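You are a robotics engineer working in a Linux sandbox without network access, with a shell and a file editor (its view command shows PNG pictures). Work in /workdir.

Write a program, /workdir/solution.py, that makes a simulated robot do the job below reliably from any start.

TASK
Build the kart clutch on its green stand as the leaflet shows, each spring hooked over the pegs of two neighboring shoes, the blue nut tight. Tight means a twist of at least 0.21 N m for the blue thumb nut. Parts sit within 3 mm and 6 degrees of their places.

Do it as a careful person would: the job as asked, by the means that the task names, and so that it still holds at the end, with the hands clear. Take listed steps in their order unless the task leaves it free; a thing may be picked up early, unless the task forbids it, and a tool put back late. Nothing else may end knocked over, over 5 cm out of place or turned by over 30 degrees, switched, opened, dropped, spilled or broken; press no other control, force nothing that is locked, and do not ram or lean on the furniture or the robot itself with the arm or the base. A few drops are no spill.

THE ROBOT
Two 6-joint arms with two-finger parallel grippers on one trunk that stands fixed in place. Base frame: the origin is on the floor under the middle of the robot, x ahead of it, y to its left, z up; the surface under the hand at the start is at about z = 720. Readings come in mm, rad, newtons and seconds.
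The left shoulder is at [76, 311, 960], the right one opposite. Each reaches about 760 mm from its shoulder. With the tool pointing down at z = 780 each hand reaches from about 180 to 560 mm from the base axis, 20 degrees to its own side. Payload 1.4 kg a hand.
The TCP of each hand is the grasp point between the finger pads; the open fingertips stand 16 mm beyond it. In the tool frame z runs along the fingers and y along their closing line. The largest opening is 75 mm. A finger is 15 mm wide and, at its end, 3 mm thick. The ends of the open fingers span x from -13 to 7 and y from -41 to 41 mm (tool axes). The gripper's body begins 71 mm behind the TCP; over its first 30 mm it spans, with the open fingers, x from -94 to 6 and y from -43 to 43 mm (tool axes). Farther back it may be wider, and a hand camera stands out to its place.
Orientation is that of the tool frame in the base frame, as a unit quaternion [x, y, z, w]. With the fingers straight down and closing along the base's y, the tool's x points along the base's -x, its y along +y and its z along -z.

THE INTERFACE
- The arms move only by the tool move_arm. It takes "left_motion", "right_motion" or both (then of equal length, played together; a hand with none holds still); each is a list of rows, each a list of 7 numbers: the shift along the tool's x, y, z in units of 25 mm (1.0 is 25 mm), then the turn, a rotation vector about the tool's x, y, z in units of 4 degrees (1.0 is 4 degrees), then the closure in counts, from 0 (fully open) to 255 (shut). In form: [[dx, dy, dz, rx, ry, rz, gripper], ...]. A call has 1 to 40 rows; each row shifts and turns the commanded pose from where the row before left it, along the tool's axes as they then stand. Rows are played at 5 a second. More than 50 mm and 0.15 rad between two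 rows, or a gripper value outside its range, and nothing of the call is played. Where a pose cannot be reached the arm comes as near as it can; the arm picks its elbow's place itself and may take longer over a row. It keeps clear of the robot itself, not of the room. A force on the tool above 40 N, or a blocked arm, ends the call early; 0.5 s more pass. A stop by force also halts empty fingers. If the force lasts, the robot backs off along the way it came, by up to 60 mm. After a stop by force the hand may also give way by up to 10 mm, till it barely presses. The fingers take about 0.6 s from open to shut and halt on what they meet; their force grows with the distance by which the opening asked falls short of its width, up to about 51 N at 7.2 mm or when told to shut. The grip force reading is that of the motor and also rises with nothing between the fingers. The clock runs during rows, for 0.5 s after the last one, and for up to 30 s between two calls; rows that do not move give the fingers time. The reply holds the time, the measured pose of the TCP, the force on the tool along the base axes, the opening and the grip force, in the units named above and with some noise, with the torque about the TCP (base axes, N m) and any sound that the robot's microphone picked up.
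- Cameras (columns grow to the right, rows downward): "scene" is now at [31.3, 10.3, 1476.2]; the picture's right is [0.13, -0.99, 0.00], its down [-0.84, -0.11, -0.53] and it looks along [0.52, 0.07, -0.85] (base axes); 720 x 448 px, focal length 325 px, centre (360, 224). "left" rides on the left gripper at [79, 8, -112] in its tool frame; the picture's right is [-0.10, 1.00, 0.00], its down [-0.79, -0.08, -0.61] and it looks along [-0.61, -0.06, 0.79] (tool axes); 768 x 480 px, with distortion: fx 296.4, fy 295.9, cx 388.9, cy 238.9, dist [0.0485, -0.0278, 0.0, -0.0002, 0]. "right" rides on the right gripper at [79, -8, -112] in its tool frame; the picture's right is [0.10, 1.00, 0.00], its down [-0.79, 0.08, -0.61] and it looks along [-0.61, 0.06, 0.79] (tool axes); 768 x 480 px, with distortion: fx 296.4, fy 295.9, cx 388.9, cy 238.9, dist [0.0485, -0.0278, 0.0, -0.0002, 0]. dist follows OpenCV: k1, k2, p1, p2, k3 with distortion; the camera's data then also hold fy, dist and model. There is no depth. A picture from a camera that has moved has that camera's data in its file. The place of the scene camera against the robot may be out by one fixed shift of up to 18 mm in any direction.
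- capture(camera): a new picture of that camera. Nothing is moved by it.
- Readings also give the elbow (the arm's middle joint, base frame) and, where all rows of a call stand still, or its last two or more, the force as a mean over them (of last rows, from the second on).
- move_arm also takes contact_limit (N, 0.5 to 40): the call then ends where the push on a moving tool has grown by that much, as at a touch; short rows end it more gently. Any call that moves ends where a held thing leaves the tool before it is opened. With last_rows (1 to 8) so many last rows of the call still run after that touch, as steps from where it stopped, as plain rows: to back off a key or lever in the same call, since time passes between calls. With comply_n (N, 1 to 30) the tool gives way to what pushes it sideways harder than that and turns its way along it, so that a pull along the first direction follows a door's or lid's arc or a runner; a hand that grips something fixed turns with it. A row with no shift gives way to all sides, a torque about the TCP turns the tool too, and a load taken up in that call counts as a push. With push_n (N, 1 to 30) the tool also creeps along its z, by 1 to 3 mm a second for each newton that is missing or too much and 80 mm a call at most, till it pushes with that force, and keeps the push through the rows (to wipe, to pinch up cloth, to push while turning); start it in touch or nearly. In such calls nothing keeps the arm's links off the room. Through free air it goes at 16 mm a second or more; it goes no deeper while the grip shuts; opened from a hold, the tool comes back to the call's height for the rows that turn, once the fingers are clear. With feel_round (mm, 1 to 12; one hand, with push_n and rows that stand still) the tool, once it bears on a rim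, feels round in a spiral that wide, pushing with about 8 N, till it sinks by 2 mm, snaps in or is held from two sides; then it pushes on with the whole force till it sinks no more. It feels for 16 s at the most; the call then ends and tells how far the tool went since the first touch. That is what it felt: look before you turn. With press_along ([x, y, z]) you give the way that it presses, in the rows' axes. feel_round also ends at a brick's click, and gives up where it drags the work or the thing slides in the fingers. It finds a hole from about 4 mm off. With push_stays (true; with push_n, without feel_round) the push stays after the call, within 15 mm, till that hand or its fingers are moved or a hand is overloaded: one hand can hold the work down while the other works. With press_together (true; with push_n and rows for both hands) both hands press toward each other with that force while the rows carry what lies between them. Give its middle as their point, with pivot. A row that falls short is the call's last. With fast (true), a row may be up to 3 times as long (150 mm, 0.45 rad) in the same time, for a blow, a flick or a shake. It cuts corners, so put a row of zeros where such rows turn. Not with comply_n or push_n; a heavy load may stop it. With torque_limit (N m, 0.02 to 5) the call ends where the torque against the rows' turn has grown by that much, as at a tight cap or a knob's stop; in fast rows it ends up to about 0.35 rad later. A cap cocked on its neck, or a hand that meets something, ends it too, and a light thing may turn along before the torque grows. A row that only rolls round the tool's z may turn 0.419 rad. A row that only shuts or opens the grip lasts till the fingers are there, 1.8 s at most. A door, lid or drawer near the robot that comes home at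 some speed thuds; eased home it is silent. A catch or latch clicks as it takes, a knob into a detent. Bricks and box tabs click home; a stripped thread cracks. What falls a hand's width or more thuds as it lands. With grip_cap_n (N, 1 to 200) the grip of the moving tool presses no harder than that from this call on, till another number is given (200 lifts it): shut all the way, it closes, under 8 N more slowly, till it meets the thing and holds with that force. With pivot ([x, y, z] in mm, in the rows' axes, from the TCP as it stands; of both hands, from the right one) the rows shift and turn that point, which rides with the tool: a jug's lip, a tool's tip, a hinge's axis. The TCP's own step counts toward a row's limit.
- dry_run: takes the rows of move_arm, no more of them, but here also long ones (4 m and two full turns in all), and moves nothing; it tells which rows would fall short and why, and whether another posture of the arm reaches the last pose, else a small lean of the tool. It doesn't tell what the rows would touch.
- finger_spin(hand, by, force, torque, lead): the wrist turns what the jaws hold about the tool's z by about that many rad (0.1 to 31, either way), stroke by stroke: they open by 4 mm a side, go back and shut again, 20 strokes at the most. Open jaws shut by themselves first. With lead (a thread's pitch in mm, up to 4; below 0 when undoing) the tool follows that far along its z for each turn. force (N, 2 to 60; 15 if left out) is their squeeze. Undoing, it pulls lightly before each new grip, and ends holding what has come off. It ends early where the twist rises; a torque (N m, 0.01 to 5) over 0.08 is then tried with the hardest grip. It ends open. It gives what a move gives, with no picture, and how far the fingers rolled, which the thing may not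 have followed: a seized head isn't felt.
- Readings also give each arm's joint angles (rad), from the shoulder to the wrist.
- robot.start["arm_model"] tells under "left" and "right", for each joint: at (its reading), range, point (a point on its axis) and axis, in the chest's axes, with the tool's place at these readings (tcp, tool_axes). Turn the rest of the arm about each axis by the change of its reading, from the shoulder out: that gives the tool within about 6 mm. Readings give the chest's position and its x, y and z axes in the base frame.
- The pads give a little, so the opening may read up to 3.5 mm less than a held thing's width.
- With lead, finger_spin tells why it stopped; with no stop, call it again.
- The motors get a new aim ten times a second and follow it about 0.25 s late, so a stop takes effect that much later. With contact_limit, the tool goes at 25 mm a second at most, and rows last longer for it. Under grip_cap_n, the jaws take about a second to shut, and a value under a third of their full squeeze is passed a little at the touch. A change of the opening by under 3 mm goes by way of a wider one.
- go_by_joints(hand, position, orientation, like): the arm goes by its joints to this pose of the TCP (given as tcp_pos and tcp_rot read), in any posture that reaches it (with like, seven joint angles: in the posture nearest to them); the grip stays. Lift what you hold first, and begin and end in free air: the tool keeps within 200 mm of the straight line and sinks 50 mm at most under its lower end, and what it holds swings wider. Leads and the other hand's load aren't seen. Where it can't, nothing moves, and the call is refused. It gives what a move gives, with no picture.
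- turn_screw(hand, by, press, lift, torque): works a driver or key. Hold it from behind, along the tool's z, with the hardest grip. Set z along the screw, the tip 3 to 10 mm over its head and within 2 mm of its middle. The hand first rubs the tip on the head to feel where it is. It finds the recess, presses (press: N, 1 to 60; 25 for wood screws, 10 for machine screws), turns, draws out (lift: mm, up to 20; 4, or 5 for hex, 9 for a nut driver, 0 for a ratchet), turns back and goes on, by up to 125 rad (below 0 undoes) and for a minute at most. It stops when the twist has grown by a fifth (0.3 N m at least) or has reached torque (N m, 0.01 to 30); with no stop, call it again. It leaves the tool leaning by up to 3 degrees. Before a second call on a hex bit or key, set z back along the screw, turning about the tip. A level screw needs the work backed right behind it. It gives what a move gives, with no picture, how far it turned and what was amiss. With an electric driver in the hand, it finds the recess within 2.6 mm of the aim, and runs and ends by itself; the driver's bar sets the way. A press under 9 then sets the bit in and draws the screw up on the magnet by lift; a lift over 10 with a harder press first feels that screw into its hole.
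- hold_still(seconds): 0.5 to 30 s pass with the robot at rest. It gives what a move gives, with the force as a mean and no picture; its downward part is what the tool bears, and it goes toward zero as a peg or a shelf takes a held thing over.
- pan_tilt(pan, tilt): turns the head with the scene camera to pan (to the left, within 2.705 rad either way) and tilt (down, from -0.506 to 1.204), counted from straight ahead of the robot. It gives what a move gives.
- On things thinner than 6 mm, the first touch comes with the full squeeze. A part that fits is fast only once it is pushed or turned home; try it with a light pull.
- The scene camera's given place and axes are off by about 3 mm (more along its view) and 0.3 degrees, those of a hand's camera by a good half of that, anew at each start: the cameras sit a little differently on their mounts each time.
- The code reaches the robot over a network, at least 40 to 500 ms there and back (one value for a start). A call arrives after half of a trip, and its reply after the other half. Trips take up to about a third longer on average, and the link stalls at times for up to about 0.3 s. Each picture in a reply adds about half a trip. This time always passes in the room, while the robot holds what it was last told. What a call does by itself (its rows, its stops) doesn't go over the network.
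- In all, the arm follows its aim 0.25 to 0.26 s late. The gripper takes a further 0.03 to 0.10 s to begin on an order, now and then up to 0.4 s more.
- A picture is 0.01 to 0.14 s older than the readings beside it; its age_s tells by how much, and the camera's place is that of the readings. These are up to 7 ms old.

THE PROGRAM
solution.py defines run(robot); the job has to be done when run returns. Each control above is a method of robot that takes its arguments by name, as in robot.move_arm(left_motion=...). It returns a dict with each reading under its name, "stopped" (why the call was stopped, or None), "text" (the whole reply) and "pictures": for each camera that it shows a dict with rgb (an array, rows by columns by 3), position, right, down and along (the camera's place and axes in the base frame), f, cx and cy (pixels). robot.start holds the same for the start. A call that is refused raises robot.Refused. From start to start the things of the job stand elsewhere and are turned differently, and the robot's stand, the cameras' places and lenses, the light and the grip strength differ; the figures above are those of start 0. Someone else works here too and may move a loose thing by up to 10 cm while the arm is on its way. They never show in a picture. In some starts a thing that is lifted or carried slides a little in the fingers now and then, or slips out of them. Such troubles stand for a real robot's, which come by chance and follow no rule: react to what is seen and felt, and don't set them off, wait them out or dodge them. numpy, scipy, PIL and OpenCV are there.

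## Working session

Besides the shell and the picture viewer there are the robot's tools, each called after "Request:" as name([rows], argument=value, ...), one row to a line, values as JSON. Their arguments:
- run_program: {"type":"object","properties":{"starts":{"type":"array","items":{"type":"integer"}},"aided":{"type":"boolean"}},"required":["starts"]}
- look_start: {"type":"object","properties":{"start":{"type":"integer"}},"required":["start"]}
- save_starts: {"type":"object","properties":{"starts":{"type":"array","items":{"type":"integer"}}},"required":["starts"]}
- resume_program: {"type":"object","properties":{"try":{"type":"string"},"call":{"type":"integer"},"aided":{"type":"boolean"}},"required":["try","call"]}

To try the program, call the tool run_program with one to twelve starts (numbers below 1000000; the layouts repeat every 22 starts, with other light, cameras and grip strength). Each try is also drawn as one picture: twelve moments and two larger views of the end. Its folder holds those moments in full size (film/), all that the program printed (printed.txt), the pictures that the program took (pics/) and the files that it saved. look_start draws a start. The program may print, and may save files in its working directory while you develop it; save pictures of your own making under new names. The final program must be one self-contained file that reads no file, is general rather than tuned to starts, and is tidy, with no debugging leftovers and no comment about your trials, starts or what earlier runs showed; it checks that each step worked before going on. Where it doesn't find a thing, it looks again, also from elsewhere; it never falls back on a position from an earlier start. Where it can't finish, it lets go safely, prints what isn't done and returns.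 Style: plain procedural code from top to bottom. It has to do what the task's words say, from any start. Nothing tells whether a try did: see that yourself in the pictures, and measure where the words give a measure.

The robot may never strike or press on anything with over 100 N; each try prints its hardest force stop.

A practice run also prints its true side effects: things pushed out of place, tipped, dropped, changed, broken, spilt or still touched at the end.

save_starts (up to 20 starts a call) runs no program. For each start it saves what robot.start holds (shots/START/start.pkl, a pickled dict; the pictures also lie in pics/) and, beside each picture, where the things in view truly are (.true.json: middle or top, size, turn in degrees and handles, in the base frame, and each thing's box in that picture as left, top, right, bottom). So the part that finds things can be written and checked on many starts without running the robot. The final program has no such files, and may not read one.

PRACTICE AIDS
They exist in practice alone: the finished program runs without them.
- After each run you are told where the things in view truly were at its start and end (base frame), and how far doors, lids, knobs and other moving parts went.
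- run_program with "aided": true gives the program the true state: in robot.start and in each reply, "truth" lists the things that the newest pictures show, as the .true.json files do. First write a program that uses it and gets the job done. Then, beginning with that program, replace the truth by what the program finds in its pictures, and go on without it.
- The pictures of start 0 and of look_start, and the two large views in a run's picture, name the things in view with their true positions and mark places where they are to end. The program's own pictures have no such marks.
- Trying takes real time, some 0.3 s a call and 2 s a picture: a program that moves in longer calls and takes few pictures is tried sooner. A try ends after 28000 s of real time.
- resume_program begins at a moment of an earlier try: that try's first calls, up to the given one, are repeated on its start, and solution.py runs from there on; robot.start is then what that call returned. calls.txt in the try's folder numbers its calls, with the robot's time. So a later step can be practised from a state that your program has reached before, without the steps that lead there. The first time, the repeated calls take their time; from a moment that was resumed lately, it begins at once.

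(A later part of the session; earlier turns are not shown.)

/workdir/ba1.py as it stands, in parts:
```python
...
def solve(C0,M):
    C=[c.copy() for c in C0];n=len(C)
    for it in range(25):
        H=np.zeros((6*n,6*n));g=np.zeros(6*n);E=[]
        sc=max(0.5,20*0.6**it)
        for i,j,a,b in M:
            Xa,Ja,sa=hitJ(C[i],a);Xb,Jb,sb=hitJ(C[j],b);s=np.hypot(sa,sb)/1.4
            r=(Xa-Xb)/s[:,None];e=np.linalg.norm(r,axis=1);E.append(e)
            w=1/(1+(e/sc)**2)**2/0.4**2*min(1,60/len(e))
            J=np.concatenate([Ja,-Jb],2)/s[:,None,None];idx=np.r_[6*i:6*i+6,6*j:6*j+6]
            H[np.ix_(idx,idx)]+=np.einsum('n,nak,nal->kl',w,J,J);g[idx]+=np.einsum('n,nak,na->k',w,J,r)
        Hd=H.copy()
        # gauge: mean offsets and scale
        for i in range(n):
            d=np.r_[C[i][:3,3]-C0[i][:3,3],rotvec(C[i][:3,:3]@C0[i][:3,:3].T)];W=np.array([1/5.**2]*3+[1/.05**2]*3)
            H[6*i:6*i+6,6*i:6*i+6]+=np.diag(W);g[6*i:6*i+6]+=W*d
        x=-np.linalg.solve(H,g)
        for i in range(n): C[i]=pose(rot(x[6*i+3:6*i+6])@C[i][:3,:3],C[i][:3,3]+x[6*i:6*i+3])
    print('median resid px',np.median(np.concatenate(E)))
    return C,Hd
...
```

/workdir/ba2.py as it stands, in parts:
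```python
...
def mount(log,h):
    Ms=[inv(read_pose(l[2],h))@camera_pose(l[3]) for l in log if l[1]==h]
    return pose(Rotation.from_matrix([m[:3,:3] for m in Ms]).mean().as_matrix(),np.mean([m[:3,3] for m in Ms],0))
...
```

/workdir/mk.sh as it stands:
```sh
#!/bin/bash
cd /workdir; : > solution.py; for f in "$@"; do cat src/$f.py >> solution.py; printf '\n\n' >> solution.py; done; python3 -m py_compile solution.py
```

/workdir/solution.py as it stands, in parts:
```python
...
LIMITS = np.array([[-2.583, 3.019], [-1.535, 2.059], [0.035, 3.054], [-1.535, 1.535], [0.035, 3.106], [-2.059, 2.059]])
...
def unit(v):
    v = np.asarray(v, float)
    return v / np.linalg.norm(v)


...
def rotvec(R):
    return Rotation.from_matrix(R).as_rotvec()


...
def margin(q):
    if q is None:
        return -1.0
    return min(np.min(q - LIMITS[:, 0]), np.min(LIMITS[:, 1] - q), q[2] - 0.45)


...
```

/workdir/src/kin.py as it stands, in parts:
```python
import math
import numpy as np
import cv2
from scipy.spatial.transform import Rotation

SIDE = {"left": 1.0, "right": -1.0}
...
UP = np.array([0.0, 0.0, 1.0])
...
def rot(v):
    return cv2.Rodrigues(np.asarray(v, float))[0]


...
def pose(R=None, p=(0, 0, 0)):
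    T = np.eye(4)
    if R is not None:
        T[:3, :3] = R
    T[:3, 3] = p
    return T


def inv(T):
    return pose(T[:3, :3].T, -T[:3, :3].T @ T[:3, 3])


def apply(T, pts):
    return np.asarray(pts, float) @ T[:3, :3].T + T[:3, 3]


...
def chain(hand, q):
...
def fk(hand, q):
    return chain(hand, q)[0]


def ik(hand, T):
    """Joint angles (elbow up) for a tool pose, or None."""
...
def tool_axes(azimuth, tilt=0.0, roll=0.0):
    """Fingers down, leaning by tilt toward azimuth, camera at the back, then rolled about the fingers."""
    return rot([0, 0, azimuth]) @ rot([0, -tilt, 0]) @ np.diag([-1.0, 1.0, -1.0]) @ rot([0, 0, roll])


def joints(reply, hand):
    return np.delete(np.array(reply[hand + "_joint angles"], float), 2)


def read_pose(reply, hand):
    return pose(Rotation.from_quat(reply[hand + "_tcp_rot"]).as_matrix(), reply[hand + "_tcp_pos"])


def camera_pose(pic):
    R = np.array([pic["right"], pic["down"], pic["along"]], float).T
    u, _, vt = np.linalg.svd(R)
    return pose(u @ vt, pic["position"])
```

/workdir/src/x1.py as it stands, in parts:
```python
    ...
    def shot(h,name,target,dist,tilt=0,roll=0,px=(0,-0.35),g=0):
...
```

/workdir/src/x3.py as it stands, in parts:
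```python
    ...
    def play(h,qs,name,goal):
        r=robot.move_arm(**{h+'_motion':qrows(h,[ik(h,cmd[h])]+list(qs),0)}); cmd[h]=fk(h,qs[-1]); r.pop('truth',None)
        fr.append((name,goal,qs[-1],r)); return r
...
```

View /workdir/v/a.png

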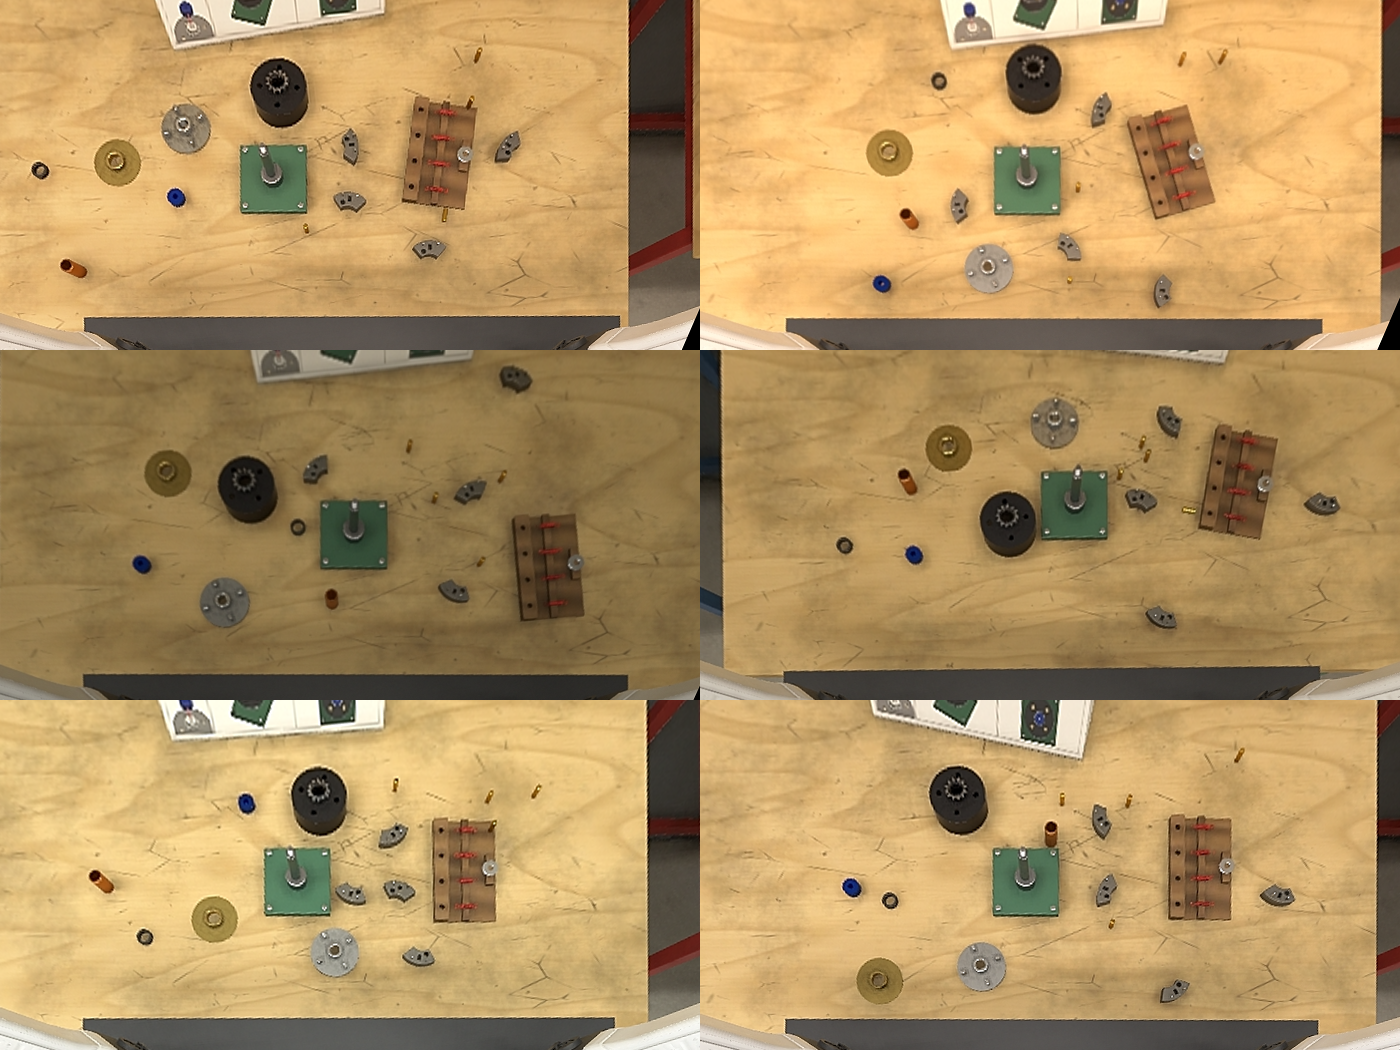

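```bash
cd /workdir; cat > src/cal.py <<'E'
TABLE = 720.0
W = SimpleNamespace()

# Per arm: joint offsets, arm mount (shift, tilt), camera mount, sag under load, backlash, wrist play.
MODEL_MEAN = np.r_[np.zeros(6), 0, 0, 0, 0, -0.01, np.zeros(6), 9e-4, 4e-4, 3e-3, 3e-3, 2.3e-3, 9e-4, 5e-4, 9e-4, 1.2e-3, 1.3e-3, 3e-3, 2e-3, 2e-3]
MODEL_SIGMA = np.r_[.04, .03, .03, .04, .05, .08, 3, 3, 3, .008, .015, 1.5, 1.5, 1.5, .004, .004, .004, 4e-4, 6e-4, 2e-3, 3e-3, np.full(6, 6e-4), np.full(3, 1.2e-3)]
NM = len(MODEL_MEAN)
JOINT_SCATTER = np.array([1.4, 0.8, 0.8, 1.2, 1.5, 1.5]) * 1e-3


def skew(v):
    v = np.asarray(v, float)
    out = np.zeros(v.shape[:-1] + (3, 3))
    out[..., 2, 1], out[..., 0, 2], out[..., 1, 0] = v[..., 0], v[..., 1], v[..., 2]
    return out - np.swapaxes(out, -1, -2)


def gravity_torque(hand, q):
    T, P, A = chain(hand, q)
    masses = [(1, (P[1] + P[2]) / 2, 1.4), (2, (P[2] + P[3]) / 2, 1.0), (3, (P[3] + P[4]) / 2, 0.5), (5, T[:3, 3] - 110 * T[:3, 2] - 40 * T[:3, 0], 1.0)]
    torque = np.zeros(6)
    for last, c, m in masses:
        arm = c - P[:last + 1]
        torque[:last + 1] += 9.81e-3 * m * (arm[:, 0] * A[:last + 1, 1] - arm[:, 1] * A[:last + 1, 0])
    return torque


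def joint_terms(hand, q, slack):
    """How the model's parameters add to the motor angles."""
    g = gravity_torque(hand, q)
    B = np.zeros((6, NM))
    B[:, :6] = np.eye(6)
    B[1:5, 17:21] = np.diag(g[1:5])
    B[:, 21:27] = -np.diag(slack)
    B[3:, 27:] = np.diag(np.tanh(g[3:] / 0.15))
    return B


def arm_mount(hand):
    m = W.model[hand]
    root = np.array([60, 300 * SIDE[hand], 960])
    R = rot([m[9], m[10], 0])
    return pose(R, root + m[6:9] - R @ root)


def camera_mount(hand):
    m = W.model[hand]
    return W.mount[hand] @ pose(rot(m[14:17]), m[11:14])


def true_tool(hand, q, slack=np.zeros(6)):
    return arm_mount(hand) @ fk(hand, q + joint_terms(hand, q, slack) @ W.model[hand])


def motor_angles(hand, T):
    link = ik(hand, inv(arm_mount(hand)) @ T)
    return None if link is None else link - joint_terms(hand, link - W.model[hand][:6], np.zeros(6)) @ W.model[hand]


def model_camera(shot):
    """The camera's pose by the arm model, with its derivatives by the parameters and by the joints."""
    hand = shot.hand
    B = joint_terms(hand, shot.q, shot.slack)
    T, P, A = chain(hand, shot.q + B @ W.model[hand] + shot.scatter)
    M = arm_mount(hand)
    C = M @ T @ camera_mount(hand)
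    P, A = apply(M, P), A @ M[:3, :3].T
    J = np.vstack([np.cross(A, C[:3, 3] - P).T, A.T])
    D = J @ B
    D[:3, 6:9] = np.eye(3)
    D[:3, 9:11] = -skew(C[:3, 3] - P[0])[:, :2]
    D[3:5, 9:11] = np.eye(2)
    D[:3, 11:14] = D[3:, 14:17] = C[:3, :3]
    return C, D, J


def lens(pic):
    return np.array([[pic["f"], 0, pic["cx"]], [0, pic.get("fy", pic["f"]), pic["cy"]], [0, 0, 1.0]]), np.array(pic.get("dist", np.zeros(5)), float)


def pixels(shot, x):
    """Pixels of points given in the camera's frame."""
    u = x[..., :2] / np.maximum(x[..., 2:], 1e-3)
    r2 = np.minimum((u ** 2).sum(-1, keepdims=True), 2.6)
    u = u * (1 + shot.dist[0] * r2 + shot.dist[1] * r2 ** 2)
    return u * shot.K[[0, 1], [0, 1]] + shot.K[:2, 2]


def project(shot, pts):
    return pixels(shot, apply(inv(shot.C), pts))


def rays(shot, uv):
    d = (np.asarray(uv, float) - shot.K[:2, 2]) / shot.K[[0, 1], [0, 1]]
    u = d
    for _ in range(5):
        r2 = np.minimum((u ** 2).sum(-1, keepdims=True), 2.6)
        u = d / (1 + shot.dist[0] * r2 + shot.dist[1] * r2 ** 2)
    return np.concatenate([u, np.ones_like(u[..., :1])], -1)


def on_plane(C, d, z):
    w = d @ C[:3, :3].T
    return C[:3, 3] + w * (z - C[2, 3]) / np.minimum(w[..., 2:], -1e-6)


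def sample(image, uv):
    flat = uv.reshape(-1, 2).astype(np.float32)
    n = len(flat)
    grid = np.resize(flat, (-(-n // 1000) * 1000, 2)).reshape(-1, 1000, 2)
    out = cv2.remap(image, grid, None, cv2.INTER_LINEAR, borderMode=cv2.BORDER_REPLICATE)
    return out.reshape((-1,) + image.shape[2:])[:n].reshape(uv.shape[:-1] + image.shape[2:])


def grain_features(shot):
    """SIFT features of the bench's grain, found in a top-down copy of the picture."""
    xs, ys = np.meshgrid(np.arange(190.0, 720), np.arange(-600.0, 660))
    x = apply(inv(shot.C), np.stack([xs, ys, np.full(xs.shape, TABLE)], -1))
    uv = pixels(shot, x)
    ok = (np.linalg.norm(x[..., :2], axis=-1) < 1.55 * x[..., 2]) & (np.linalg.norm(x, axis=-1) < 540)
    ok &= (uv > 3).all(-1) & (uv < [764, 476]).all(-1) & ~((uv[..., 1] > 182) & (abs(uv[..., 0] - 389) < 255))
    if ok.sum() < 5000:
        return None
    left, top, w, h = cv2.boundingRect(ok.astype(np.uint8))
    uv, ok = uv[top:top + h, left:left + w], ok[top:top + h, left:left + w]
    rgb = np.log(sample(shot.rgb.astype(np.float32), uv) + 5)
    soft = cv2.GaussianBlur(rgb, (0, 0), 1.5)
    wood = abs(soft[..., 0] - soft[..., 2] - np.median((soft[..., 0] - soft[..., 2])[ok])) < 0.17
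    wood &= soft[..., 1] > np.median(soft[..., 1][ok]) - 0.45
    mask = cv2.erode((ok & wood).astype(np.uint8), np.ones((9, 9), np.uint8))
    grey = rgb.mean(-1)
    detail = cv2.GaussianBlur(grey, (0, 0), 0.8) - cv2.GaussianBlur(grey, (0, 0), 5)
    points, codes = cv2.SIFT_create(1500, contrastThreshold=0.015).detectAndCompute(np.clip(detail * 1000 + 128, 0, 255).astype(np.uint8), mask)
    if len(points) < 20:
        return None
    xy = np.array([k.pt for k in points]) + [190 + left, -600 + top]
    return xy, codes, rays(shot, project(shot, np.c_[xy, np.full(len(xy), TABLE)]))


def grain_matches(shots):
    features = [grain_features(s) for s in shots]
    matches = []
    for i, j in itertools.combinations(range(len(shots)), 2):
        if features[i] is None or features[j] is None:
            continue
        (xa, ca, ra), (xb, cb, rb) = features[i], features[j]
        gap = (ca ** 2).sum(1)[:, None] + (cb ** 2).sum(1) - 2 * ca @ cb.T
        gap[cdist(xa, xb) > 80] = 1e9
        best = gap.argmin(1)
        two = np.partition(gap, 1, axis=1)
        a = np.flatnonzero((two[:, 0] < 0.6 * two[:, 1]) & (two[:, 1] < 1e8))
        if len(a) < 14:
            continue
        H, inliers = cv2.findHomography(xa[a], xb[best[a]], cv2.RANSAC, 1.2)
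        if H is not None and inliers.sum() >= 14:
            a = a[inliers.ravel() > 0]
            matches.append((i, j, ra[a], rb[best[a]]))
    return matches


def table_points(C, d):
    """Where rays meet the bench, how that changes with the camera's pose, and a pixel's size there."""
    X = on_plane(C, d, TABLE)
    w = X - C[:3, 3]
    slide = np.eye(3)[:2] - (w[:, :2] / w[:, 2:])[:, :, None] * UP
    return X[:, :2], np.concatenate([slide, -slide @ skew(w)], 2), (w ** 2).sum(1) / (C[2, 3] - TABLE) / 296


def calibrate(shots):
    """Fits both arm models so that all pictures agree on the bench's grain. Tells how many pictures took part."""
    matches = grain_matches(shots)
    n = len(shots)
    mean = np.r_[MODEL_MEAN, MODEL_MEAN, np.zeros(6 * n)]
    weight = np.r_[MODEL_SIGMA, MODEL_SIGMA, np.tile(JOINT_SCATTER, n)] ** -2.0
    x = np.r_[W.model["left"], W.model["right"], np.zeros(6 * n)]
    for step in range(22):
        A = np.zeros((6 * n, len(x)))
        for i, s in enumerate(shots):
            s.C, D, J = model_camera(s)
            first = 0 if s.hand == "left" else NM
            A[6 * i:6 * i + 6, first:first + NM] = D
            A[6 * i:6 * i + 6, 2 * NM + 6 * i:2 * NM + 6 * i + 6] = J
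        H, g = np.zeros((6 * n, 6 * n)), np.zeros(6 * n)
        agree = np.zeros(n)
        for i, j, a, b in matches:
            Xa, Ja, sa = table_points(shots[i].C, a)
            Xb, Jb, sb = table_points(shots[j].C, b)
            size = np.hypot(sa, sb) / 1.4
            r = (Xa - Xb) / size[:, None]
            miss = np.linalg.norm(r, axis=1)
            w = min(1, 40 / len(a)) / 0.4 ** 2 / (1 + (miss / max(0.6, 30 * 0.65 ** step)) ** 2) ** 2
            J = np.concatenate([Ja, -Jb], 2) / size[:, None, None]
            at = np.r_[6 * i:6 * i + 6, 6 * j:6 * j + 6]
            H[np.ix_(at, at)] += np.einsum("n,nak,nal->kl", w, J, J)
            g[at] += np.einsum("n,nak,na->k", w, J, r)
            agree[[i, j]] += (miss < 0.8).sum()
        info = A.T @ H @ A + np.diag(weight)
        x = x - np.linalg.solve(info, A.T @ g + weight * (x - mean))
        W.model = {"left": x[:NM], "right": x[NM:2 * NM]}
        for i, s in enumerate(shots):
            s.scatter = x[2 * NM + 6 * i:2 * NM + 6 * i + 6]
    cov = np.linalg.inv(info)
    W.model_cov = {"left": cov[:NM, :NM], "right": cov[NM:2 * NM, NM:2 * NM]}
    return {hand: sum(s.hand == hand and a > 25 for s, a in zip(shots, agree)) for hand in SIDE}
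E
sed -i 's/^import math$/import itertools\nimport math\nfrom types import SimpleNamespace\n/; s/^from scipy.spatial.transform import Rotation/from scipy.spatial.distance import cdist\nfrom scipy.spatial.transform import Rotation/' src/kin.py
cat > dev.py <<'E'
import pickle,glob,time,sys
def load(*names):
    g=sys._getframe(1).f_globals
    for n in names: exec(compile(open(f'/workdir/src/{n}.py').read(),f'src/{n}.py','exec'),g)
    g['np'].set_printoptions(precision=2,suppress=True,linewidth=190)
E
cat > t9.py <<'E'
from dev import *
load('kin','cal')
def shots_from(log):
    W.model={h:MODEL_MEAN.copy() for h in SIDE};W.mount={}
    for h in SIDE:
        Ms=[inv(read_pose(l[2],h))@camera_pose(l[3]) for l in log if l[1]==h]
        W.mount[h]=pose(Rotation.from_matrix([m[:3,:3] for m in Ms]).mean().as_matrix(),np.mean([m[:3,3] for m in Ms],0))
    S=[];prev=None
    for l in log:
        h=l[1];q=ik(h,camera_pose(l[3])@inv(W.mount[h]));K,d=lens(l[3])
        s=SimpleNamespace(hand=h,q=q,slack=np.clip((q-prev)/.01,-1,1) if prev is not None else np.zeros(6),scatter=np.zeros(6),K=K,dist=d,rgb=l[3]['rgb']);prev=q
        s.C=model_camera(s)[0];S.append(s)
    return S
if __name__=='__main__':
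  for f in sorted(glob.glob('runs/006*/log3.pkl')):
    log,fr,scene=pickle.load(open(f,'rb'));S=shots_from(log);t=time.time()
    print(f,calibrate(S),round(time.time()-t,1),'scatter',np.std([s.scatter for s in S],0)*1e3)
    for h in SIDE:
        m=W.model[h];print('  ',m[:6]*1e3,m[6:9],m[9:11]*1e3,m[11:14],m[14:17]*1e3)
    s=SimpleNamespace(hand='left',q=ik('left',pose(tool_axes(-.45,.2),[460,100,800])),slack=np.zeros(6),scatter=np.zeros(6))
    C,D,J=model_camera(s);print('   sd',np.sqrt(np.diag(D@W.model_cov['left']@D.T))*[1,1,1,1e3,1e3,1e3])
E
python3 t9.py
```

```text
runs/006_start1/log3.pkl {'left': np.int64(9), 'right': np.int64(9)} 7.0 scatter [1.   0.42 0.33 0.76 0.74 0.89]
   [ 38.48  -6.56   4.99 -38.5  -11.52 -43.34] [-0.67 -0.01 -0.52] [-0.55 -6.88] [ 1.25 -0.06 -0.31] [ 1.74  1.3  -0.26]
   [-33.9   10.24   3.48  77.22  11.17  31.2 ] [ 0.67  0.01 -5.8 ] [  1.72 -24.28] [0.8  0.8  1.67] [-0.82  0.96 -0.11]
   sd [2.39 3.08 0.46 1.07 1.3  6.92]
runs/006_start11/log3.pkl {'left': np.int64(9), 'right': np.int64(9)} 7.3 scatter [0.95 0.28 0.25 0.51 0.46 0.58]
   [-13.     5.43   4.69   2.34 -12.4  -21.85] [ 0.15 -3.55 -2.27] [  1.02 -17.13] [ 1.42 -0.02  2.39] [-1.13  0.98 -0.68]
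   [   1.76   11.73   -5.55  -14.89   -0.3  -124.96] [-0.15  3.55 -0.18] [  1.47 -15.08] [-1.22  1.06 -1.1 ] [-2.45  0.3   1.18]
   sd [2.43 3.13 0.48 1.17 1.41 7.02]
runs/006_start14/log3.pkl {'left': np.int64(9), 'right': np.int64(9)} 7.3 scatter [0.9  0.43 0.29 0.55 0.56 0.7 ]
   [-10.25   3.04  10.57  54.65  51.59 -45.99] [ 0.34 -2.56 -1.94] [  0.18 -15.6 ] [-0.56  1.97 -1.28] [0.96 1.23 1.76]
   [24.99 -1.73  5.04  4.62  8.45 31.16] [-0.34  2.56 -2.8 ] [  2.34 -15.4 ] [-0.42 -2.47 -4.09] [-0.07  2.39  2.58]
   sd [2.45 3.06 0.45 1.1  1.34 6.97]
runs/006_start17/log3.pkl {'left': np.int64(9), 'right': np.int64(9)} 7.5 scatter [0.9  0.31 0.23 0.52 0.59 0.6 ]
   [-13.87  -3.98   0.03  45.53  31.45   6.58] [ 0.39 -2.03 -4.3 ] [-0.99 -7.53] [-0.41  0.61  0.19] [-3.24  1.96  1.97]
   [ 27.97  11.91 -10.92  -5.74   8.46 -17.45] [-0.39  2.03 -2.92] [  0.56 -22.71] [ 0.13  0.27 -0.14] [-1.78  1.66  1.08]
   sd [2.44 3.07 0.47 1.1  1.38 6.99]
runs/006_start2/log3.pkl {'left': np.int64(9), 'right': np.int64(9)} 7.6 scatter [1.11 0.46 0.33 0.76 0.79 0.82]
   [17.39  4.64 -5.04 54.84  3.52 16.83] [-0.35 -0.55 -3.71] [ -0.41 -10.69] [ 1.64 -0.37  0.03] [ 0.1   0.56 -1.44]
   [-19.25   3.49   2.52  99.54   7.48  51.  ] [ 0.35  0.55 -5.08] [ -2.46 -15.84] [-0.41 -0.08 -2.18] [ 2.13 -2.5  -1.27]
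   sd [2.42 3.05 0.49 1.22 1.47 6.97]
runs/006_start5/log3.pkl {'left': np.int64(9), 'right': np.int64(9)} 8.7 scatter [0.76 0.18 0.17 0.44 0.39 0.53]
   [ 10.89  10.64   3.9  -43.32   1.59 -57.94] [-0.26 -2.04 -1.66] [ -2.29 -24.41] [-0.93  0.58  1.85] [-3.07 -0.42  0.97]
   [-15.44   4.25   4.61 -13.64  -9.87 -48.56] [ 0.26  2.04 -0.78] [  0.02 -15.78] [ 0.2  -0.08 -0.1 ] [-1.49  0.48 -0.  ]
   sd [2.4  3.11 0.47 1.08 1.32 6.98]
```

```bash
cd /workdir; cat > src/mot.py <<'E'
FRICTION = np.array([5.0, 18, 17, 13, 11, 13]) * 1e-3
SURVEY = [(300, 480, 930, -5, 0, 0), (480, 470, 930, 30, -20, 0), (450, 350, 900, 15, 70, 0), (520, 280, 930, 35, 0, 10), (320, 290, 920, -5, -60, 0),
          (400, 150, 900, 5, -90, -10), (500, 80, 930, 30, 10, 0), (300, 60, 920, -5, 30, 10), (380, 100, 880, 20, 80, 0)]
PARK = (220, 560, 960, 0, 0, 0)


def counts(opening):
    return float(np.clip(255 * (1 - opening / 75), 0, 255))


def read_joints(reply, hand):
    """The motor angles, sharpened by the finer readings of the tool and the elbow."""
    q = joints(reply, hand)
    T, P, A = chain(hand, q)
    seen = read_pose(reply, hand)
    elbow = np.cross(A, P[2] - P).T * [1, 1, 0, 0, 0, 0]
    J = np.vstack([np.eye(6) / 7e-4, np.cross(A, T[:3, 3] - P).T / 0.1, A.T / 1e-3, elbow / 0.1])
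    r = np.r_[np.zeros(6), (seen[:3, 3] - T[:3, 3]) / 0.1, rotvec(seen[:3, :3] @ T[:3, :3].T) / 1e-3, (reply[hand + "_elbow"] - P[2]) / 0.1]
    return q + np.linalg.lstsq(J, r, rcond=None)[0]


def follow(arm, q):
    """Keeps track of the side of its backlash on which each joint rests."""
    arm.slack = np.clip(arm.slack + (q - arm.q) / 2e-3, -1, 1)
    arm.q = q


def note(reply):
    for hand, arm in W.arm.items():
        follow(arm, read_joints(reply, hand))
        arm.opening = reply[hand + "_opening"]
    W.reply = reply
    return reply


def tool(hand):
    return true_tool(hand, W.arm[hand].q, W.arm[hand].slack)


def row(A, B, grip):
    D = inv(A) @ B
    return (D[:3, 3] / 25).tolist() + (np.degrees(rotvec(D[:3, :3])) / 4).tolist() + [grip]


def retake(hand):
    """After a stop the commanded pose is unknown: command the present one afresh."""
    arm = W.arm[hand]
    q = np.clip(arm.q, LIMITS[:, 0] + 0.01, LIMITS[:, 1] - 0.01)
    arm.aim = fk(hand, q)
    note(W.robot.go_by_joints(hand=hand, position=arm.aim[:3, 3].tolist(), orientation=Rotation.from_matrix(arm.aim[:3, :3]).as_quat().tolist(), like=np.insert(q, 2, 0).tolist()))


def play(hand, aims, grips=None, **options):
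    """Commands a list of joint angles, one a row. Tells whether all of them were played."""
    arm = W.arm[hand]
    rows, last = [], ik(hand, arm.aim)
    for q, grip in zip(aims, grips or [arm.grip] * len(aims)):
        q = np.clip(q, LIMITS[:, 0] + 0.005, LIMITS[:, 1] - 0.005)
        whole = np.array(row(arm.aim, fk(hand, q), 0))
        n = max(1, math.ceil(np.linalg.norm(whole[:3]) * 25 / 46), math.ceil(np.radians(np.linalg.norm(whole[3:6]) * 4) / 0.138))
        for k in range(1, n + 1):
            T = fk(hand, last + (q - last) * k / n)
            rows.append(row(arm.aim, T, grip))
            arm.aim = T
        last, arm.grip = q, grip
    for first in range(0, len(rows), 40):
        reply = note(W.robot.move_arm(**{hand + "_motion": rows[first:first + 40]}, **options))
        if reply["stopped"] or "out of reach" in reply["text"]:
            say("stop", hand, reply["stopped"], [v for k, v in reply.items() if "reach" in k])
            retake(hand)
            return False
    return True


def lead(hand, path):
    """Aims for a path of motor angles: each joint is led by its friction, in the way that it moves."""
    arm = W.arm[hand]
    aims, at = [], arm.q.copy()
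    for q in path:
        moves = abs(q - at) > 1.2e-3
        arm.way = np.where(moves, np.sign(q - at), arm.way)
        at = np.where(moves, q, at)
        aims.append(q + np.where(arm.way > 0, arm.lag[0], -arm.lag[1]))
    return aims


def learn(hand, start, goal):
    arm = W.arm[hand]
    miss = goal - arm.q
    moved = (abs(goal - start) > 0.012) & (abs(miss) < 0.03)
    arm.lag[0] += 0.3 * miss * (moved & (arm.way > 0))
    arm.lag[1] -= 0.3 * miss * (moved & (arm.way < 0))


def drive(hand, path, grips=None, free=True):
    arm = W.arm[hand]
    start = arm.q
    done = play(hand, lead(hand, path), grips)
    if done and free:
        learn(hand, path[-3] if len(path) > 2 else start, path[-1])
    return done


def joint_path(hand, a, b, step=44.0):
    T = [fk(hand, a + (b - a) * k / 4) for k in range(5)]
    length = max(np.linalg.norm(q[:3, 3] - p[:3, 3]) for p, q in zip(T, T[1:])) * 4
    turn = max(np.linalg.norm(rotvec(p[:3, :3].T @ q[:3, :3])) for p, q in zip(T, T[1:])) * 4
    n = max(1, math.ceil(length / step), math.ceil(turn / 0.128))
    return [a + (b - a) * k / n for k in range(1, n + 1)]


def posture(hand, x, y, z, tilt, roll, lean):
    s = SIDE[hand]
    R = tool_axes(math.atan2(s * (y - 300), x - 60), math.radians(tilt)) @ rot([math.radians(lean) * s, 0, 0]) @ rot([0, 0, math.radians(roll) * s])
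    return ik(hand, pose(R, [x, y * s, z]))


def swing(hand, q):
    return drive(hand, joint_path(hand, W.arm[hand].q, q) + [q])


def shoot(camera):
    pic = W.robot.capture(camera=camera)["pictures"][camera]
    K, dist = lens(pic)
    shot = SimpleNamespace(hand=camera, rgb=pic["rgb"], K=K, dist=dist, C=camera_pose(pic), given=camera_pose(pic))
    if camera in SIDE:
        arm = W.arm[camera]
        if camera in W.mount:
            follow(arm, ik(camera, shot.given @ inv(W.mount[camera])))
        shot.q, shot.slack, shot.scatter, shot.opening = arm.q, arm.slack, np.zeros(6), arm.opening
        if camera in W.mount:
            shot.C = model_camera(shot)[0]
    return shot


def wake(robot):
    W.robot, W.mount, W.reply = robot, {}, robot.start
    W.model = {hand: MODEL_MEAN.copy() for hand in SIDE}
    W.arm = {hand: SimpleNamespace(q=read_joints(robot.start, hand), slack=np.zeros(6), way=np.ones(6), lag=np.array([FRICTION, FRICTION]), grip=0.0, opening=75.0) for hand in SIDE}
    for hand, arm in W.arm.items():
        arm.aim = fk(hand, arm.q)


def survey():
    """Takes pictures of the bench from many postures and calibrates both arms with them."""
    shots = []
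    for hand in SIDE:
        swing(hand, posture(hand, *PARK))
    for hand in SIDE:
        own = []
        for view in SURVEY:
            swing(hand, posture(hand, *view))
            own.append(shoot(hand))
        swing(hand, posture(hand, *PARK))
        mounts = [inv(fk(hand, s.q)) @ s.given for s in own]
        W.mount[hand] = pose(Rotation.from_matrix([m[:3, :3] for m in mounts]).mean().as_matrix(), np.mean([m[:3, 3] for m in mounts], 0))
        for s in own:
            s.q = ik(hand, s.given @ inv(W.mount[hand]))
            s.C = model_camera(s)[0]
        shots += own
    say(calibrate(shots))
    return shots
E
cat > src/x4.py <<'E'
import pickle
np.set_printoptions(precision=2, suppress=True, linewidth=170)
def say(*a): print('%.0f'%W.reply['t'],*a)
def aim_camera(hand,target,dist,tilt,roll=0.,px=(0,-0.4)):
    target=np.array(target,float)
    az=math.atan2(target[1]-300*SIDE[hand],target[0]-60)
    R=tool_axes(az,math.radians(tilt),math.radians(roll))
    return pose(R,target-R@apply(camera_mount(hand),unit([px[0],px[1],1])*dist))
def run(robot):
    wake(robot); S=survey(); out=[]
    def goto(h,T):
        q=motor_angles(h,T)
        if margin(q)<0.03 or q[1]<-0.45: print('unreach',q);return False
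        A=tool(h)
        if np.linalg.norm(A[:2,3]-T[:2,3])>60:
            a=A.copy();a[2,3]=max(a[2,3],870);b=T.copy();b[2,3]=max(b[2,3],870)
            qa,qb=motor_angles(h,a),motor_angles(h,b)
            if qa is None: qa=W.arm[h].q
            if margin(qb)<0: qb=q
            path=joint_path(h,W.arm[h].q,qa)+joint_path(h,qa,qb)+joint_path(h,qb,q,25)
        else: path=joint_path(h,W.arm[h].q,q,25)
        drive(h,path+[q]); say(h,'err',tool(h)[:3,3]-T[:3,3],T[:3,3]); return True
    def views(h,name,c,dist,vs,zmin=765):
        for tilt,roll in vs:
            d=dist
            while aim_camera(h,c,d,tilt,roll)[2,3]<zmin: d+=3
            if goto(h,aim_camera(h,c,d,tilt,roll)): out.append((name,shoot(h)))
    h='left'
    views(h,'spacer',[353,403,724],140,[(0,0),(20,60),(0,-80)],752)
    views(h,'bush',[453,478,745],140,[(0,0),(20,60),(0,-80)],785)
    views(h,'guard',[389,266,725],160,[(0,0),(25,60),(0,-80)],760)
    views(h,'plate',[322,27,729],160,[(-10,0),(25,0),(0,-80),(10,90)],765)
    views(h,'stand',[464,105,780],160,[(0,0),(30,0),(10,-90),(10,90)],850)
    views(h,'drum',[609,55,760],180,[(30,0),(20,0)],850)
    views(h,'nut',[625,210,730],160,[(30,0),(20,0)],800)
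    for y,z in ((280,930),(130,930),(280,850),(130,850),(0,930)):
        if goto(h,pose(tool_axes(-0.3 if y<200 else 0,1.2),[690,y,z+90])): out.append(('leaf',shoot(h)))
    swing(h,posture(h,*PARK))
    h='right'
    views(h,'shoe',[311,-139,736],140,[(-15,0),(20,0),(0,-80),(10,90)],765)
    views(h,'spring',[408,-232,735],135,[(-10,0),(20,0),(0,-80),(0,90)],762)
    views(h,'washer',[483,-279,733],140,[(5,0),(20,60)],765)
    # gripper seen by the other hand
    goto('right',pose(tool_axes(0.6,0,0),[330,-90,900]))
    for op in (75,20):
        play('right',[ik('right',W.arm['right'].aim)]*3,[counts(op)]*3)
        for R,p in ((tool_axes(-1.3,0.9,0),[300,40,990]),(tool_axes(-1.0,0.5,0),[240,30,1010])):
            if goto('left',pose(R,p)): s=shoot('left');s.other=tool('right');s.other_opening=W.arm['right'].opening;out.append(('grip',s))
        out.append(('own',shoot('right')))
    swing('left',posture('left',*PARK))
    # press on the bench
    T=pose(tool_axes(0,0.2),[300,-330,745]);goto('right',T);press=[]
    q0=motor_angles('right',T)
    for d in (5,8,11,14,20,30,45,30,10,0):
        q=motor_angles('right',pose(None,[0,0,-d])@T);drive('right',[q]*3,free=False)
        press.append((W.reply,ik('right',W.arm['right'].aim),W.arm['right'].q));say(d,tool('right')[:3,3],W.reply.get('right_mean force'))
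    pickle.dump((S,out,W.model,W.mount,W.model_cov,press),open('log4.pkl','wb'))
E
./mk.sh kin cal mot x4; python3 -c "
exec(open('solution.py').read())
for R,p in ((tool_axes(-1.3,0.9,0),[300,40,990]),(tool_axes(-1.0,0.5,0),[240,30,1010]),(tool_axes(0,1.2),[690,280,940]),(tool_axes(-.3,1.2),[690,0,1020])): print(ik('left',pose(R,p)))"
```

```text
[ 0.65 -0.21  2.17  0.39  1.08 -0.44]
[ 0.98 -0.09  1.82  0.91  1.56 -0.02]
[ 0.04  0.69  1.5  -0.26  1.61  0.01]
[0.48 1.02 0.6  0.33 1.74 0.07]
```

```bash
cd /workdir; sed -i 's/\[300,40,990\]/[300,85,980]/; s/\[240,30,1010\]/[230,70,1010]/' src/x4.py; ./mk.sh kin cal mot x4
```

```text
(no output)
```

Request:
run_program(starts=[2])

```text
start 2: the program ran to its end; ended at 267 s after 133 calls; force stops 1, the hardest at 49 N; side effects: none; picture: runs/007_start2/film.png
truly, at the start (base frame, mm): black spacer middle [353.0, 403.0, 724.0], turned 67.0 degrees; drive plate middle [322.0, 27.0, 729.0], turned 35.0 degrees; clutch shoe middle [550.0, -88.0, 732.0], turned -153.0 degrees; brass weight middle [563.0, -283.0, 736.0], turned -44.0 degrees; red spring middle [408.0, -232.0, 735.0], turned -89.0 degrees; clutch shoe middle [441.0, -101.0, 732.0], turned -15.0 degrees; red spring middle [458.0, -232.0, 735.0], turned -89.0 degrees; clutch shoe middle [435.0, -6.0, 732.0], turned 160.0 degrees; brass weight middle [634.0, -371.0, 732.0], turned -180.0 degrees; red spring middle [508.0, -231.0, 735.0], turned -89.0 degrees; clutch shoe middle [311.0, -139.0, 732.0], turned 170.0 degrees; red spring middle [558.0, -231.0, 735.0], turned -89.0 degrees; bronze bush middle [453.0, 478.0, 740.0], turned -125.0 degrees; gold grease guard middle [389.0, 266.0, 725.0], turned 138.0 degrees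; clutch drum middle [609.0, 55.0, 745.0], turned 28.0 degrees; thrust washer middle [483.0, -279.0, 733.0], turned -89.0 degrees
truly, at the end (base frame, mm): black spacer middle [353.0, 403.0, 724.0], turned 67.0 degrees; drive plate middle [322.0, 27.0, 729.0], turned 35.0 degrees; clutch shoe middle [550.0, -88.0, 732.0], turned -153.0 degrees; brass weight middle [563.0, -283.0, 736.0], turned -44.0 degrees; red spring middle [407.0, -232.0, 735.0], turned -89.0 degrees; clutch shoe middle [441.0, -101.0, 732.0], turned -15.0 degrees; brass weight middle [647.0, -94.0, 732.0], turned -25.0 degrees; red spring middle [457.0, -232.0, 735.0], turned -89.0 degrees; clutch shoe middle [435.0, -6.0, 732.0], turned 160.0 degrees; red spring middle [507.0, -231.0, 735.0], turned -89.0 degrees; clutch shoe middle [311.0, -139.0, 732.0], turned 170.0 degrees; brass weight middle [623.0, -278.0, 732.0], turned 138.0 degrees; red spring middle [557.0, -231.0, 735.0], turned -89.0 degrees; bronze bush middle [453.0, 478.0, 740.0], turned -125.0 degrees; gold grease guard middle [389.0, 266.0, 725.0], turned 138.0 degrees; clutch drum middle [609.0, 55.0, 745.0], turned 28.0 degrees
34.05 767.43]
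120 left err [-0.19 -0.6  -1.31] [404.13 297.5  766.18]
127 left err [ 0.56 -3.12  2.41] [346.01  -6.45 766.55]
129 left err [-2.3   1.53 -3.96] [327.29  12.93 780.88]
133 left err [-0.41 -3.05  1.68] [353.91  41.25 770.18]
140 left err [-1.25  2.47 -1.6 ] [288.16  12.52 768.52]
unreach [ 0.44  1.28  0.29  1.52  1.56 -0.01]
145 left err [-3.01  1.82 -0.76] [452.61 104.74 851.66]
149 left err [-0.48 -0.61  0.61] [468.1  131.23 852.67]
155 left err [ 1.12 -0.7  -4.65] [437.1   89.78 850.92]
159 left err [-0.02 -1.7   3.17] [578.93  63.6  851.83]
unreach None
162 left err [0.36 4.08 3.58] [614.16 206.47 801.66]
unreach None
165 left err [ 1.95  1.31 -2.78] [ 690.  280. 1020.]
167 left err [-2.32  1.99  0.99] [ 690.  130. 1020.]
170 left err [-3.75  2.47 -3.15] [690. 280. 940.]
172 left err [ 0.77 -3.73  2.85] [690. 130. 940.]
174 left err [-0.5  -2.32 -4.89] [ 690.    0. 1020.]
185 right err [-2.96  3.22  0.66] [ 346.91 -110.83  765.98]
187 right err [-5.96 -2.15 -2.39] [ 335.59 -117.51  769.59]
191 right err [-0.1   1.32  0.56] [ 291.57 -104.43  765.17]
199 right err [-4.97  0.14 -3.86] [ 331.82 -172.44  765.53]
204 right err [0.01 4.97 1.97] [ 449.5  -219.37  763.85]
206 right err [-2.77  1.72 -5.68] [ 441.63 -220.4   764.53]
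210 right err [ 2.37 -1.32  1.18] [ 402.61 -192.16  762.25]
217 right err [-2.25  0.6  -0.36] [ 420.22 -270.3   762.25]
222 right err [ 1.83 -3.6   0.76] [ 519.43 -272.58  765.49]
225 right err [-2.44  0.93 -4.11] [ 498.3  -310.77  765.96]
230 right err [ 2.54 -0.93 -1.38] [330. -90. 900.]
236 left err [4.7  1.72 4.1 ] [300.  85. 980.]
239 left err [ 2.   -0.39 -4.74] [ 230.   70. 1010.]
243 left err [ 1.96 -2.01  3.86] [300.  85. 980.]
246 left err [ 1.44  0.25 -3.82] [ 230.   70. 1010.]
254 right err [-5.02 -0.71 -1.56] [ 300. -330.  745.]
255 5 [ 302.61 -331.8   741.  ] [-4.29, 0.68, 2.71]
256 8 [ 303.44 -330.68  738.43] [0.1, -0.17, 3.65]
258 11 [ 302.31 -330.29  736.24] [-0.79, 0.4, 7.74]
259 14 [ 302.49 -330.13  734.85] [-0.67, 1.18, 10.79]
260 20 [ 302.18 -330.27  734.3 ] [-2.54, -0.26, 19.65]
261 30 [ 301.86 -330.15  732.01] [-5.42, 0.6, 32.83]
262 stop right stopped in row 3 (right hand): the force on the tool passed its limit at 49 N (the readings are from after the stop); the commanded pose is now the measured one []
263 45 [ 302.45 -330.16  735.29] None
264 30 [ 302.18 -329.89  732.23] [-4.23, -0.46, 31.18]
266 10 [ 302.61 -330.17  736.06] [3.59, 0.21, 0.55]
267 0 [ 303.12 -329.38  745.23] [3.81, -0.4, -3.83]
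```

```bash
cd /workdir; cat runs/007*/printed.txt | cut -c1-150 | awk 'NR<14 || /unreach|stop/ || NR>44'
```

```text
69 {'left': np.int64(9), 'right': np.int64(9)}
81 left err [ 0.43 -4.21 -1.57] [390.4  409.55 754.6 ]
84 left err [-4.61 -0.12 -2.96] [369.71 369.6  752.13]
91 left err [1.45 0.15 0.39] [353.04 440.97 754.6 ]
95 left err [2.47 2.55 3.34] [486.56 486.73 787.14]
98 left err [-4.85 -1.82 -4.23] [465.05 446.91 786.1 ]
105 left err [ 2.68 -1.03  4.79] [450.23 512.56 787.14]
111 left err [ 0.76  2.02 -0.75] [422.65 256.57 766.18]
114 left err [-0.46  1.12 -1.4 ] [379.22 234.05 767.43]
120 left err [-0.19 -0.6  -1.31] [404.13 297.5  766.18]
127 left err [ 0.56 -3.12  2.41] [346.01  -6.45 766.55]
129 left err [-2.3   1.53 -3.96] [327.29  12.93 780.88]
133 left err [-0.41 -3.05  1.68] [353.91  41.25 770.18]
unreach [ 0.44  1.28  0.29  1.52  1.56 -0.01]
unreach None
unreach None
256 8 [ 303.44 -330.68  738.43] [0.1, -0.17, 3.65]
258 11 [ 302.31 -330.29  736.24] [-0.79, 0.4, 7.74]
259 14 [ 302.49 -330.13  734.85] [-0.67, 1.18, 10.79]
260 20 [ 302.18 -330.27  734.3 ] [-2.54, -0.26, 19.65]
261 30 [ 301.86 -330.15  732.01] [-5.42, 0.6, 32.83]
262 stop right stopped in row 3 (right hand): the force on the tool passed its limit at 49 N (the readings are from after the stop); the commanded pos
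263 45 [ 302.45 -330.16  735.29] None
264 30 [ 302.18 -329.89  732.23] [-4.23, -0.46, 31.18]
266 10 [ 302.61 -330.17  736.06] [3.59, 0.21, 0.55]
267 0 [ 303.12 -329.38  745.23] [3.81, -0.4, -3.83]
```

```bash
cd /workdir; cat > t10.py <<'E'
from dev import *
load('kin','cal')
S,out,W.model,W.mount,W.model_cov,press=pickle.load(open('runs/007_start2/log4.pkl','rb'))
import os;os.makedirs('g',exist_ok=True)
for i,(n,s) in enumerate(out): cv2.imwrite(f'g/{i}_{n}.png',s.rgb[...,::-1])
print([f'{i}_{n}' for i,(n,s) in enumerate(out)])
L=[s.rgb[::-1,::-1] for n,s in out if n=='leaf']
cv2.imwrite('v/a.png',np.vstack([np.hstack(L[:2]),np.hstack(L[2:4])])[...,::-1])
L=[s.rgb[::-1,::-1] for n,s in out if n=='grip']
cv2.imwrite('v/b.png',np.vstack([np.hstack(L[:2]),np.hstack(L[2:4])])[...,::-1])
for r,qc,q in press:
    T,P,A=chain('right',q);J=np.r_[np.cross(A,T[:3,3]-P).T/1e3,A.T]
    print((q-qc)*1e3,J.T@np.r_[r.get('right_mean force',r['right_ft_force']),r['right_wrist_torque']],r['right_wrist_torque'])
E
python3 t10.py
```

```text
['0_spacer', '1_spacer', '2_spacer', '3_bush', '4_bush', '5_bush', '6_guard', '7_guard', '8_guard', '9_plate', '10_plate', '11_plate', '12_plate', '13_stand', '14_stand', '15_stand', '16_drum', '17_nut', '18_leaf', '19_leaf', '20_leaf', '21_leaf', '22_leaf', '23_shoe', '24_shoe', '25_shoe', '26_shoe', '27_spring', '28_spring', '29_spring', '30_spring', '31_washer', '32_washer', '33_grip', '34_grip', '35_own', '36_grip', '37_grip', '38_own']
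[ -3.43 -20.24  15.36  19.01  -9.53 -19.58] [ 0.15  0.36  1.68  1.08 -0.05 -0.05] [0.01, 0.11, 0.1]
[ -7.19 -23.06 -12.74  15.75   9.02 -15.96] [-0.   -0.88 -0.55 -0.08  0.13 -0.08] [-0.11, 0.08, 0.04]
[  2.39 -26.39 -13.8   25.71  -9.23  18.7 ] [ 0.   -1.56 -0.59  0.17  0.01  0.09] [0.0, 0.2, -0.08]
[ -0.35 -31.57 -18.21  38.11   9.95  16.21] [ 0.17 -2.28 -1.    0.12 -0.07  0.16] [-0.04, 0.25, -0.13]
[  0.61 -57.17 -17.18  61.33 -11.92 -17.39] [ 0.08 -3.95 -1.36  0.44  0.06 -0.23] [0.04, 0.41, 0.23]
[ -0.23 -91.46 -19.83 101.28  10.81  16.4 ] [-0.1  -6.42 -1.7   0.94  0.08  0.13] [0.06, 0.56, -0.09]
[ 3.97 -1.33 -3.45  5.31  2.62  0.67] [-0.13 -0.93 -0.45  0.01  0.13  0.01] [-0.05, 0.07, -0.04]
[  2.44 -91.78 -21.09 102.84  13.25 -18.14] [-0.07 -6.17 -1.93  0.81  0.08 -0.16] [0.15, 0.69, 0.18]
[  0.41  26.36 -19.25  -2.93  10.88  14.94] [ 0.12 -0.87 -1.69 -0.84  0.02  0.01] [-0.11, 0.05, -0.05]
[  5.89  27.71 -14.01 -16.08  -8.14  -9.39] [ 0.09  0.07 -1.22 -0.9  -0.04 -0.11] [0.0, -0.09, 0.09]
```

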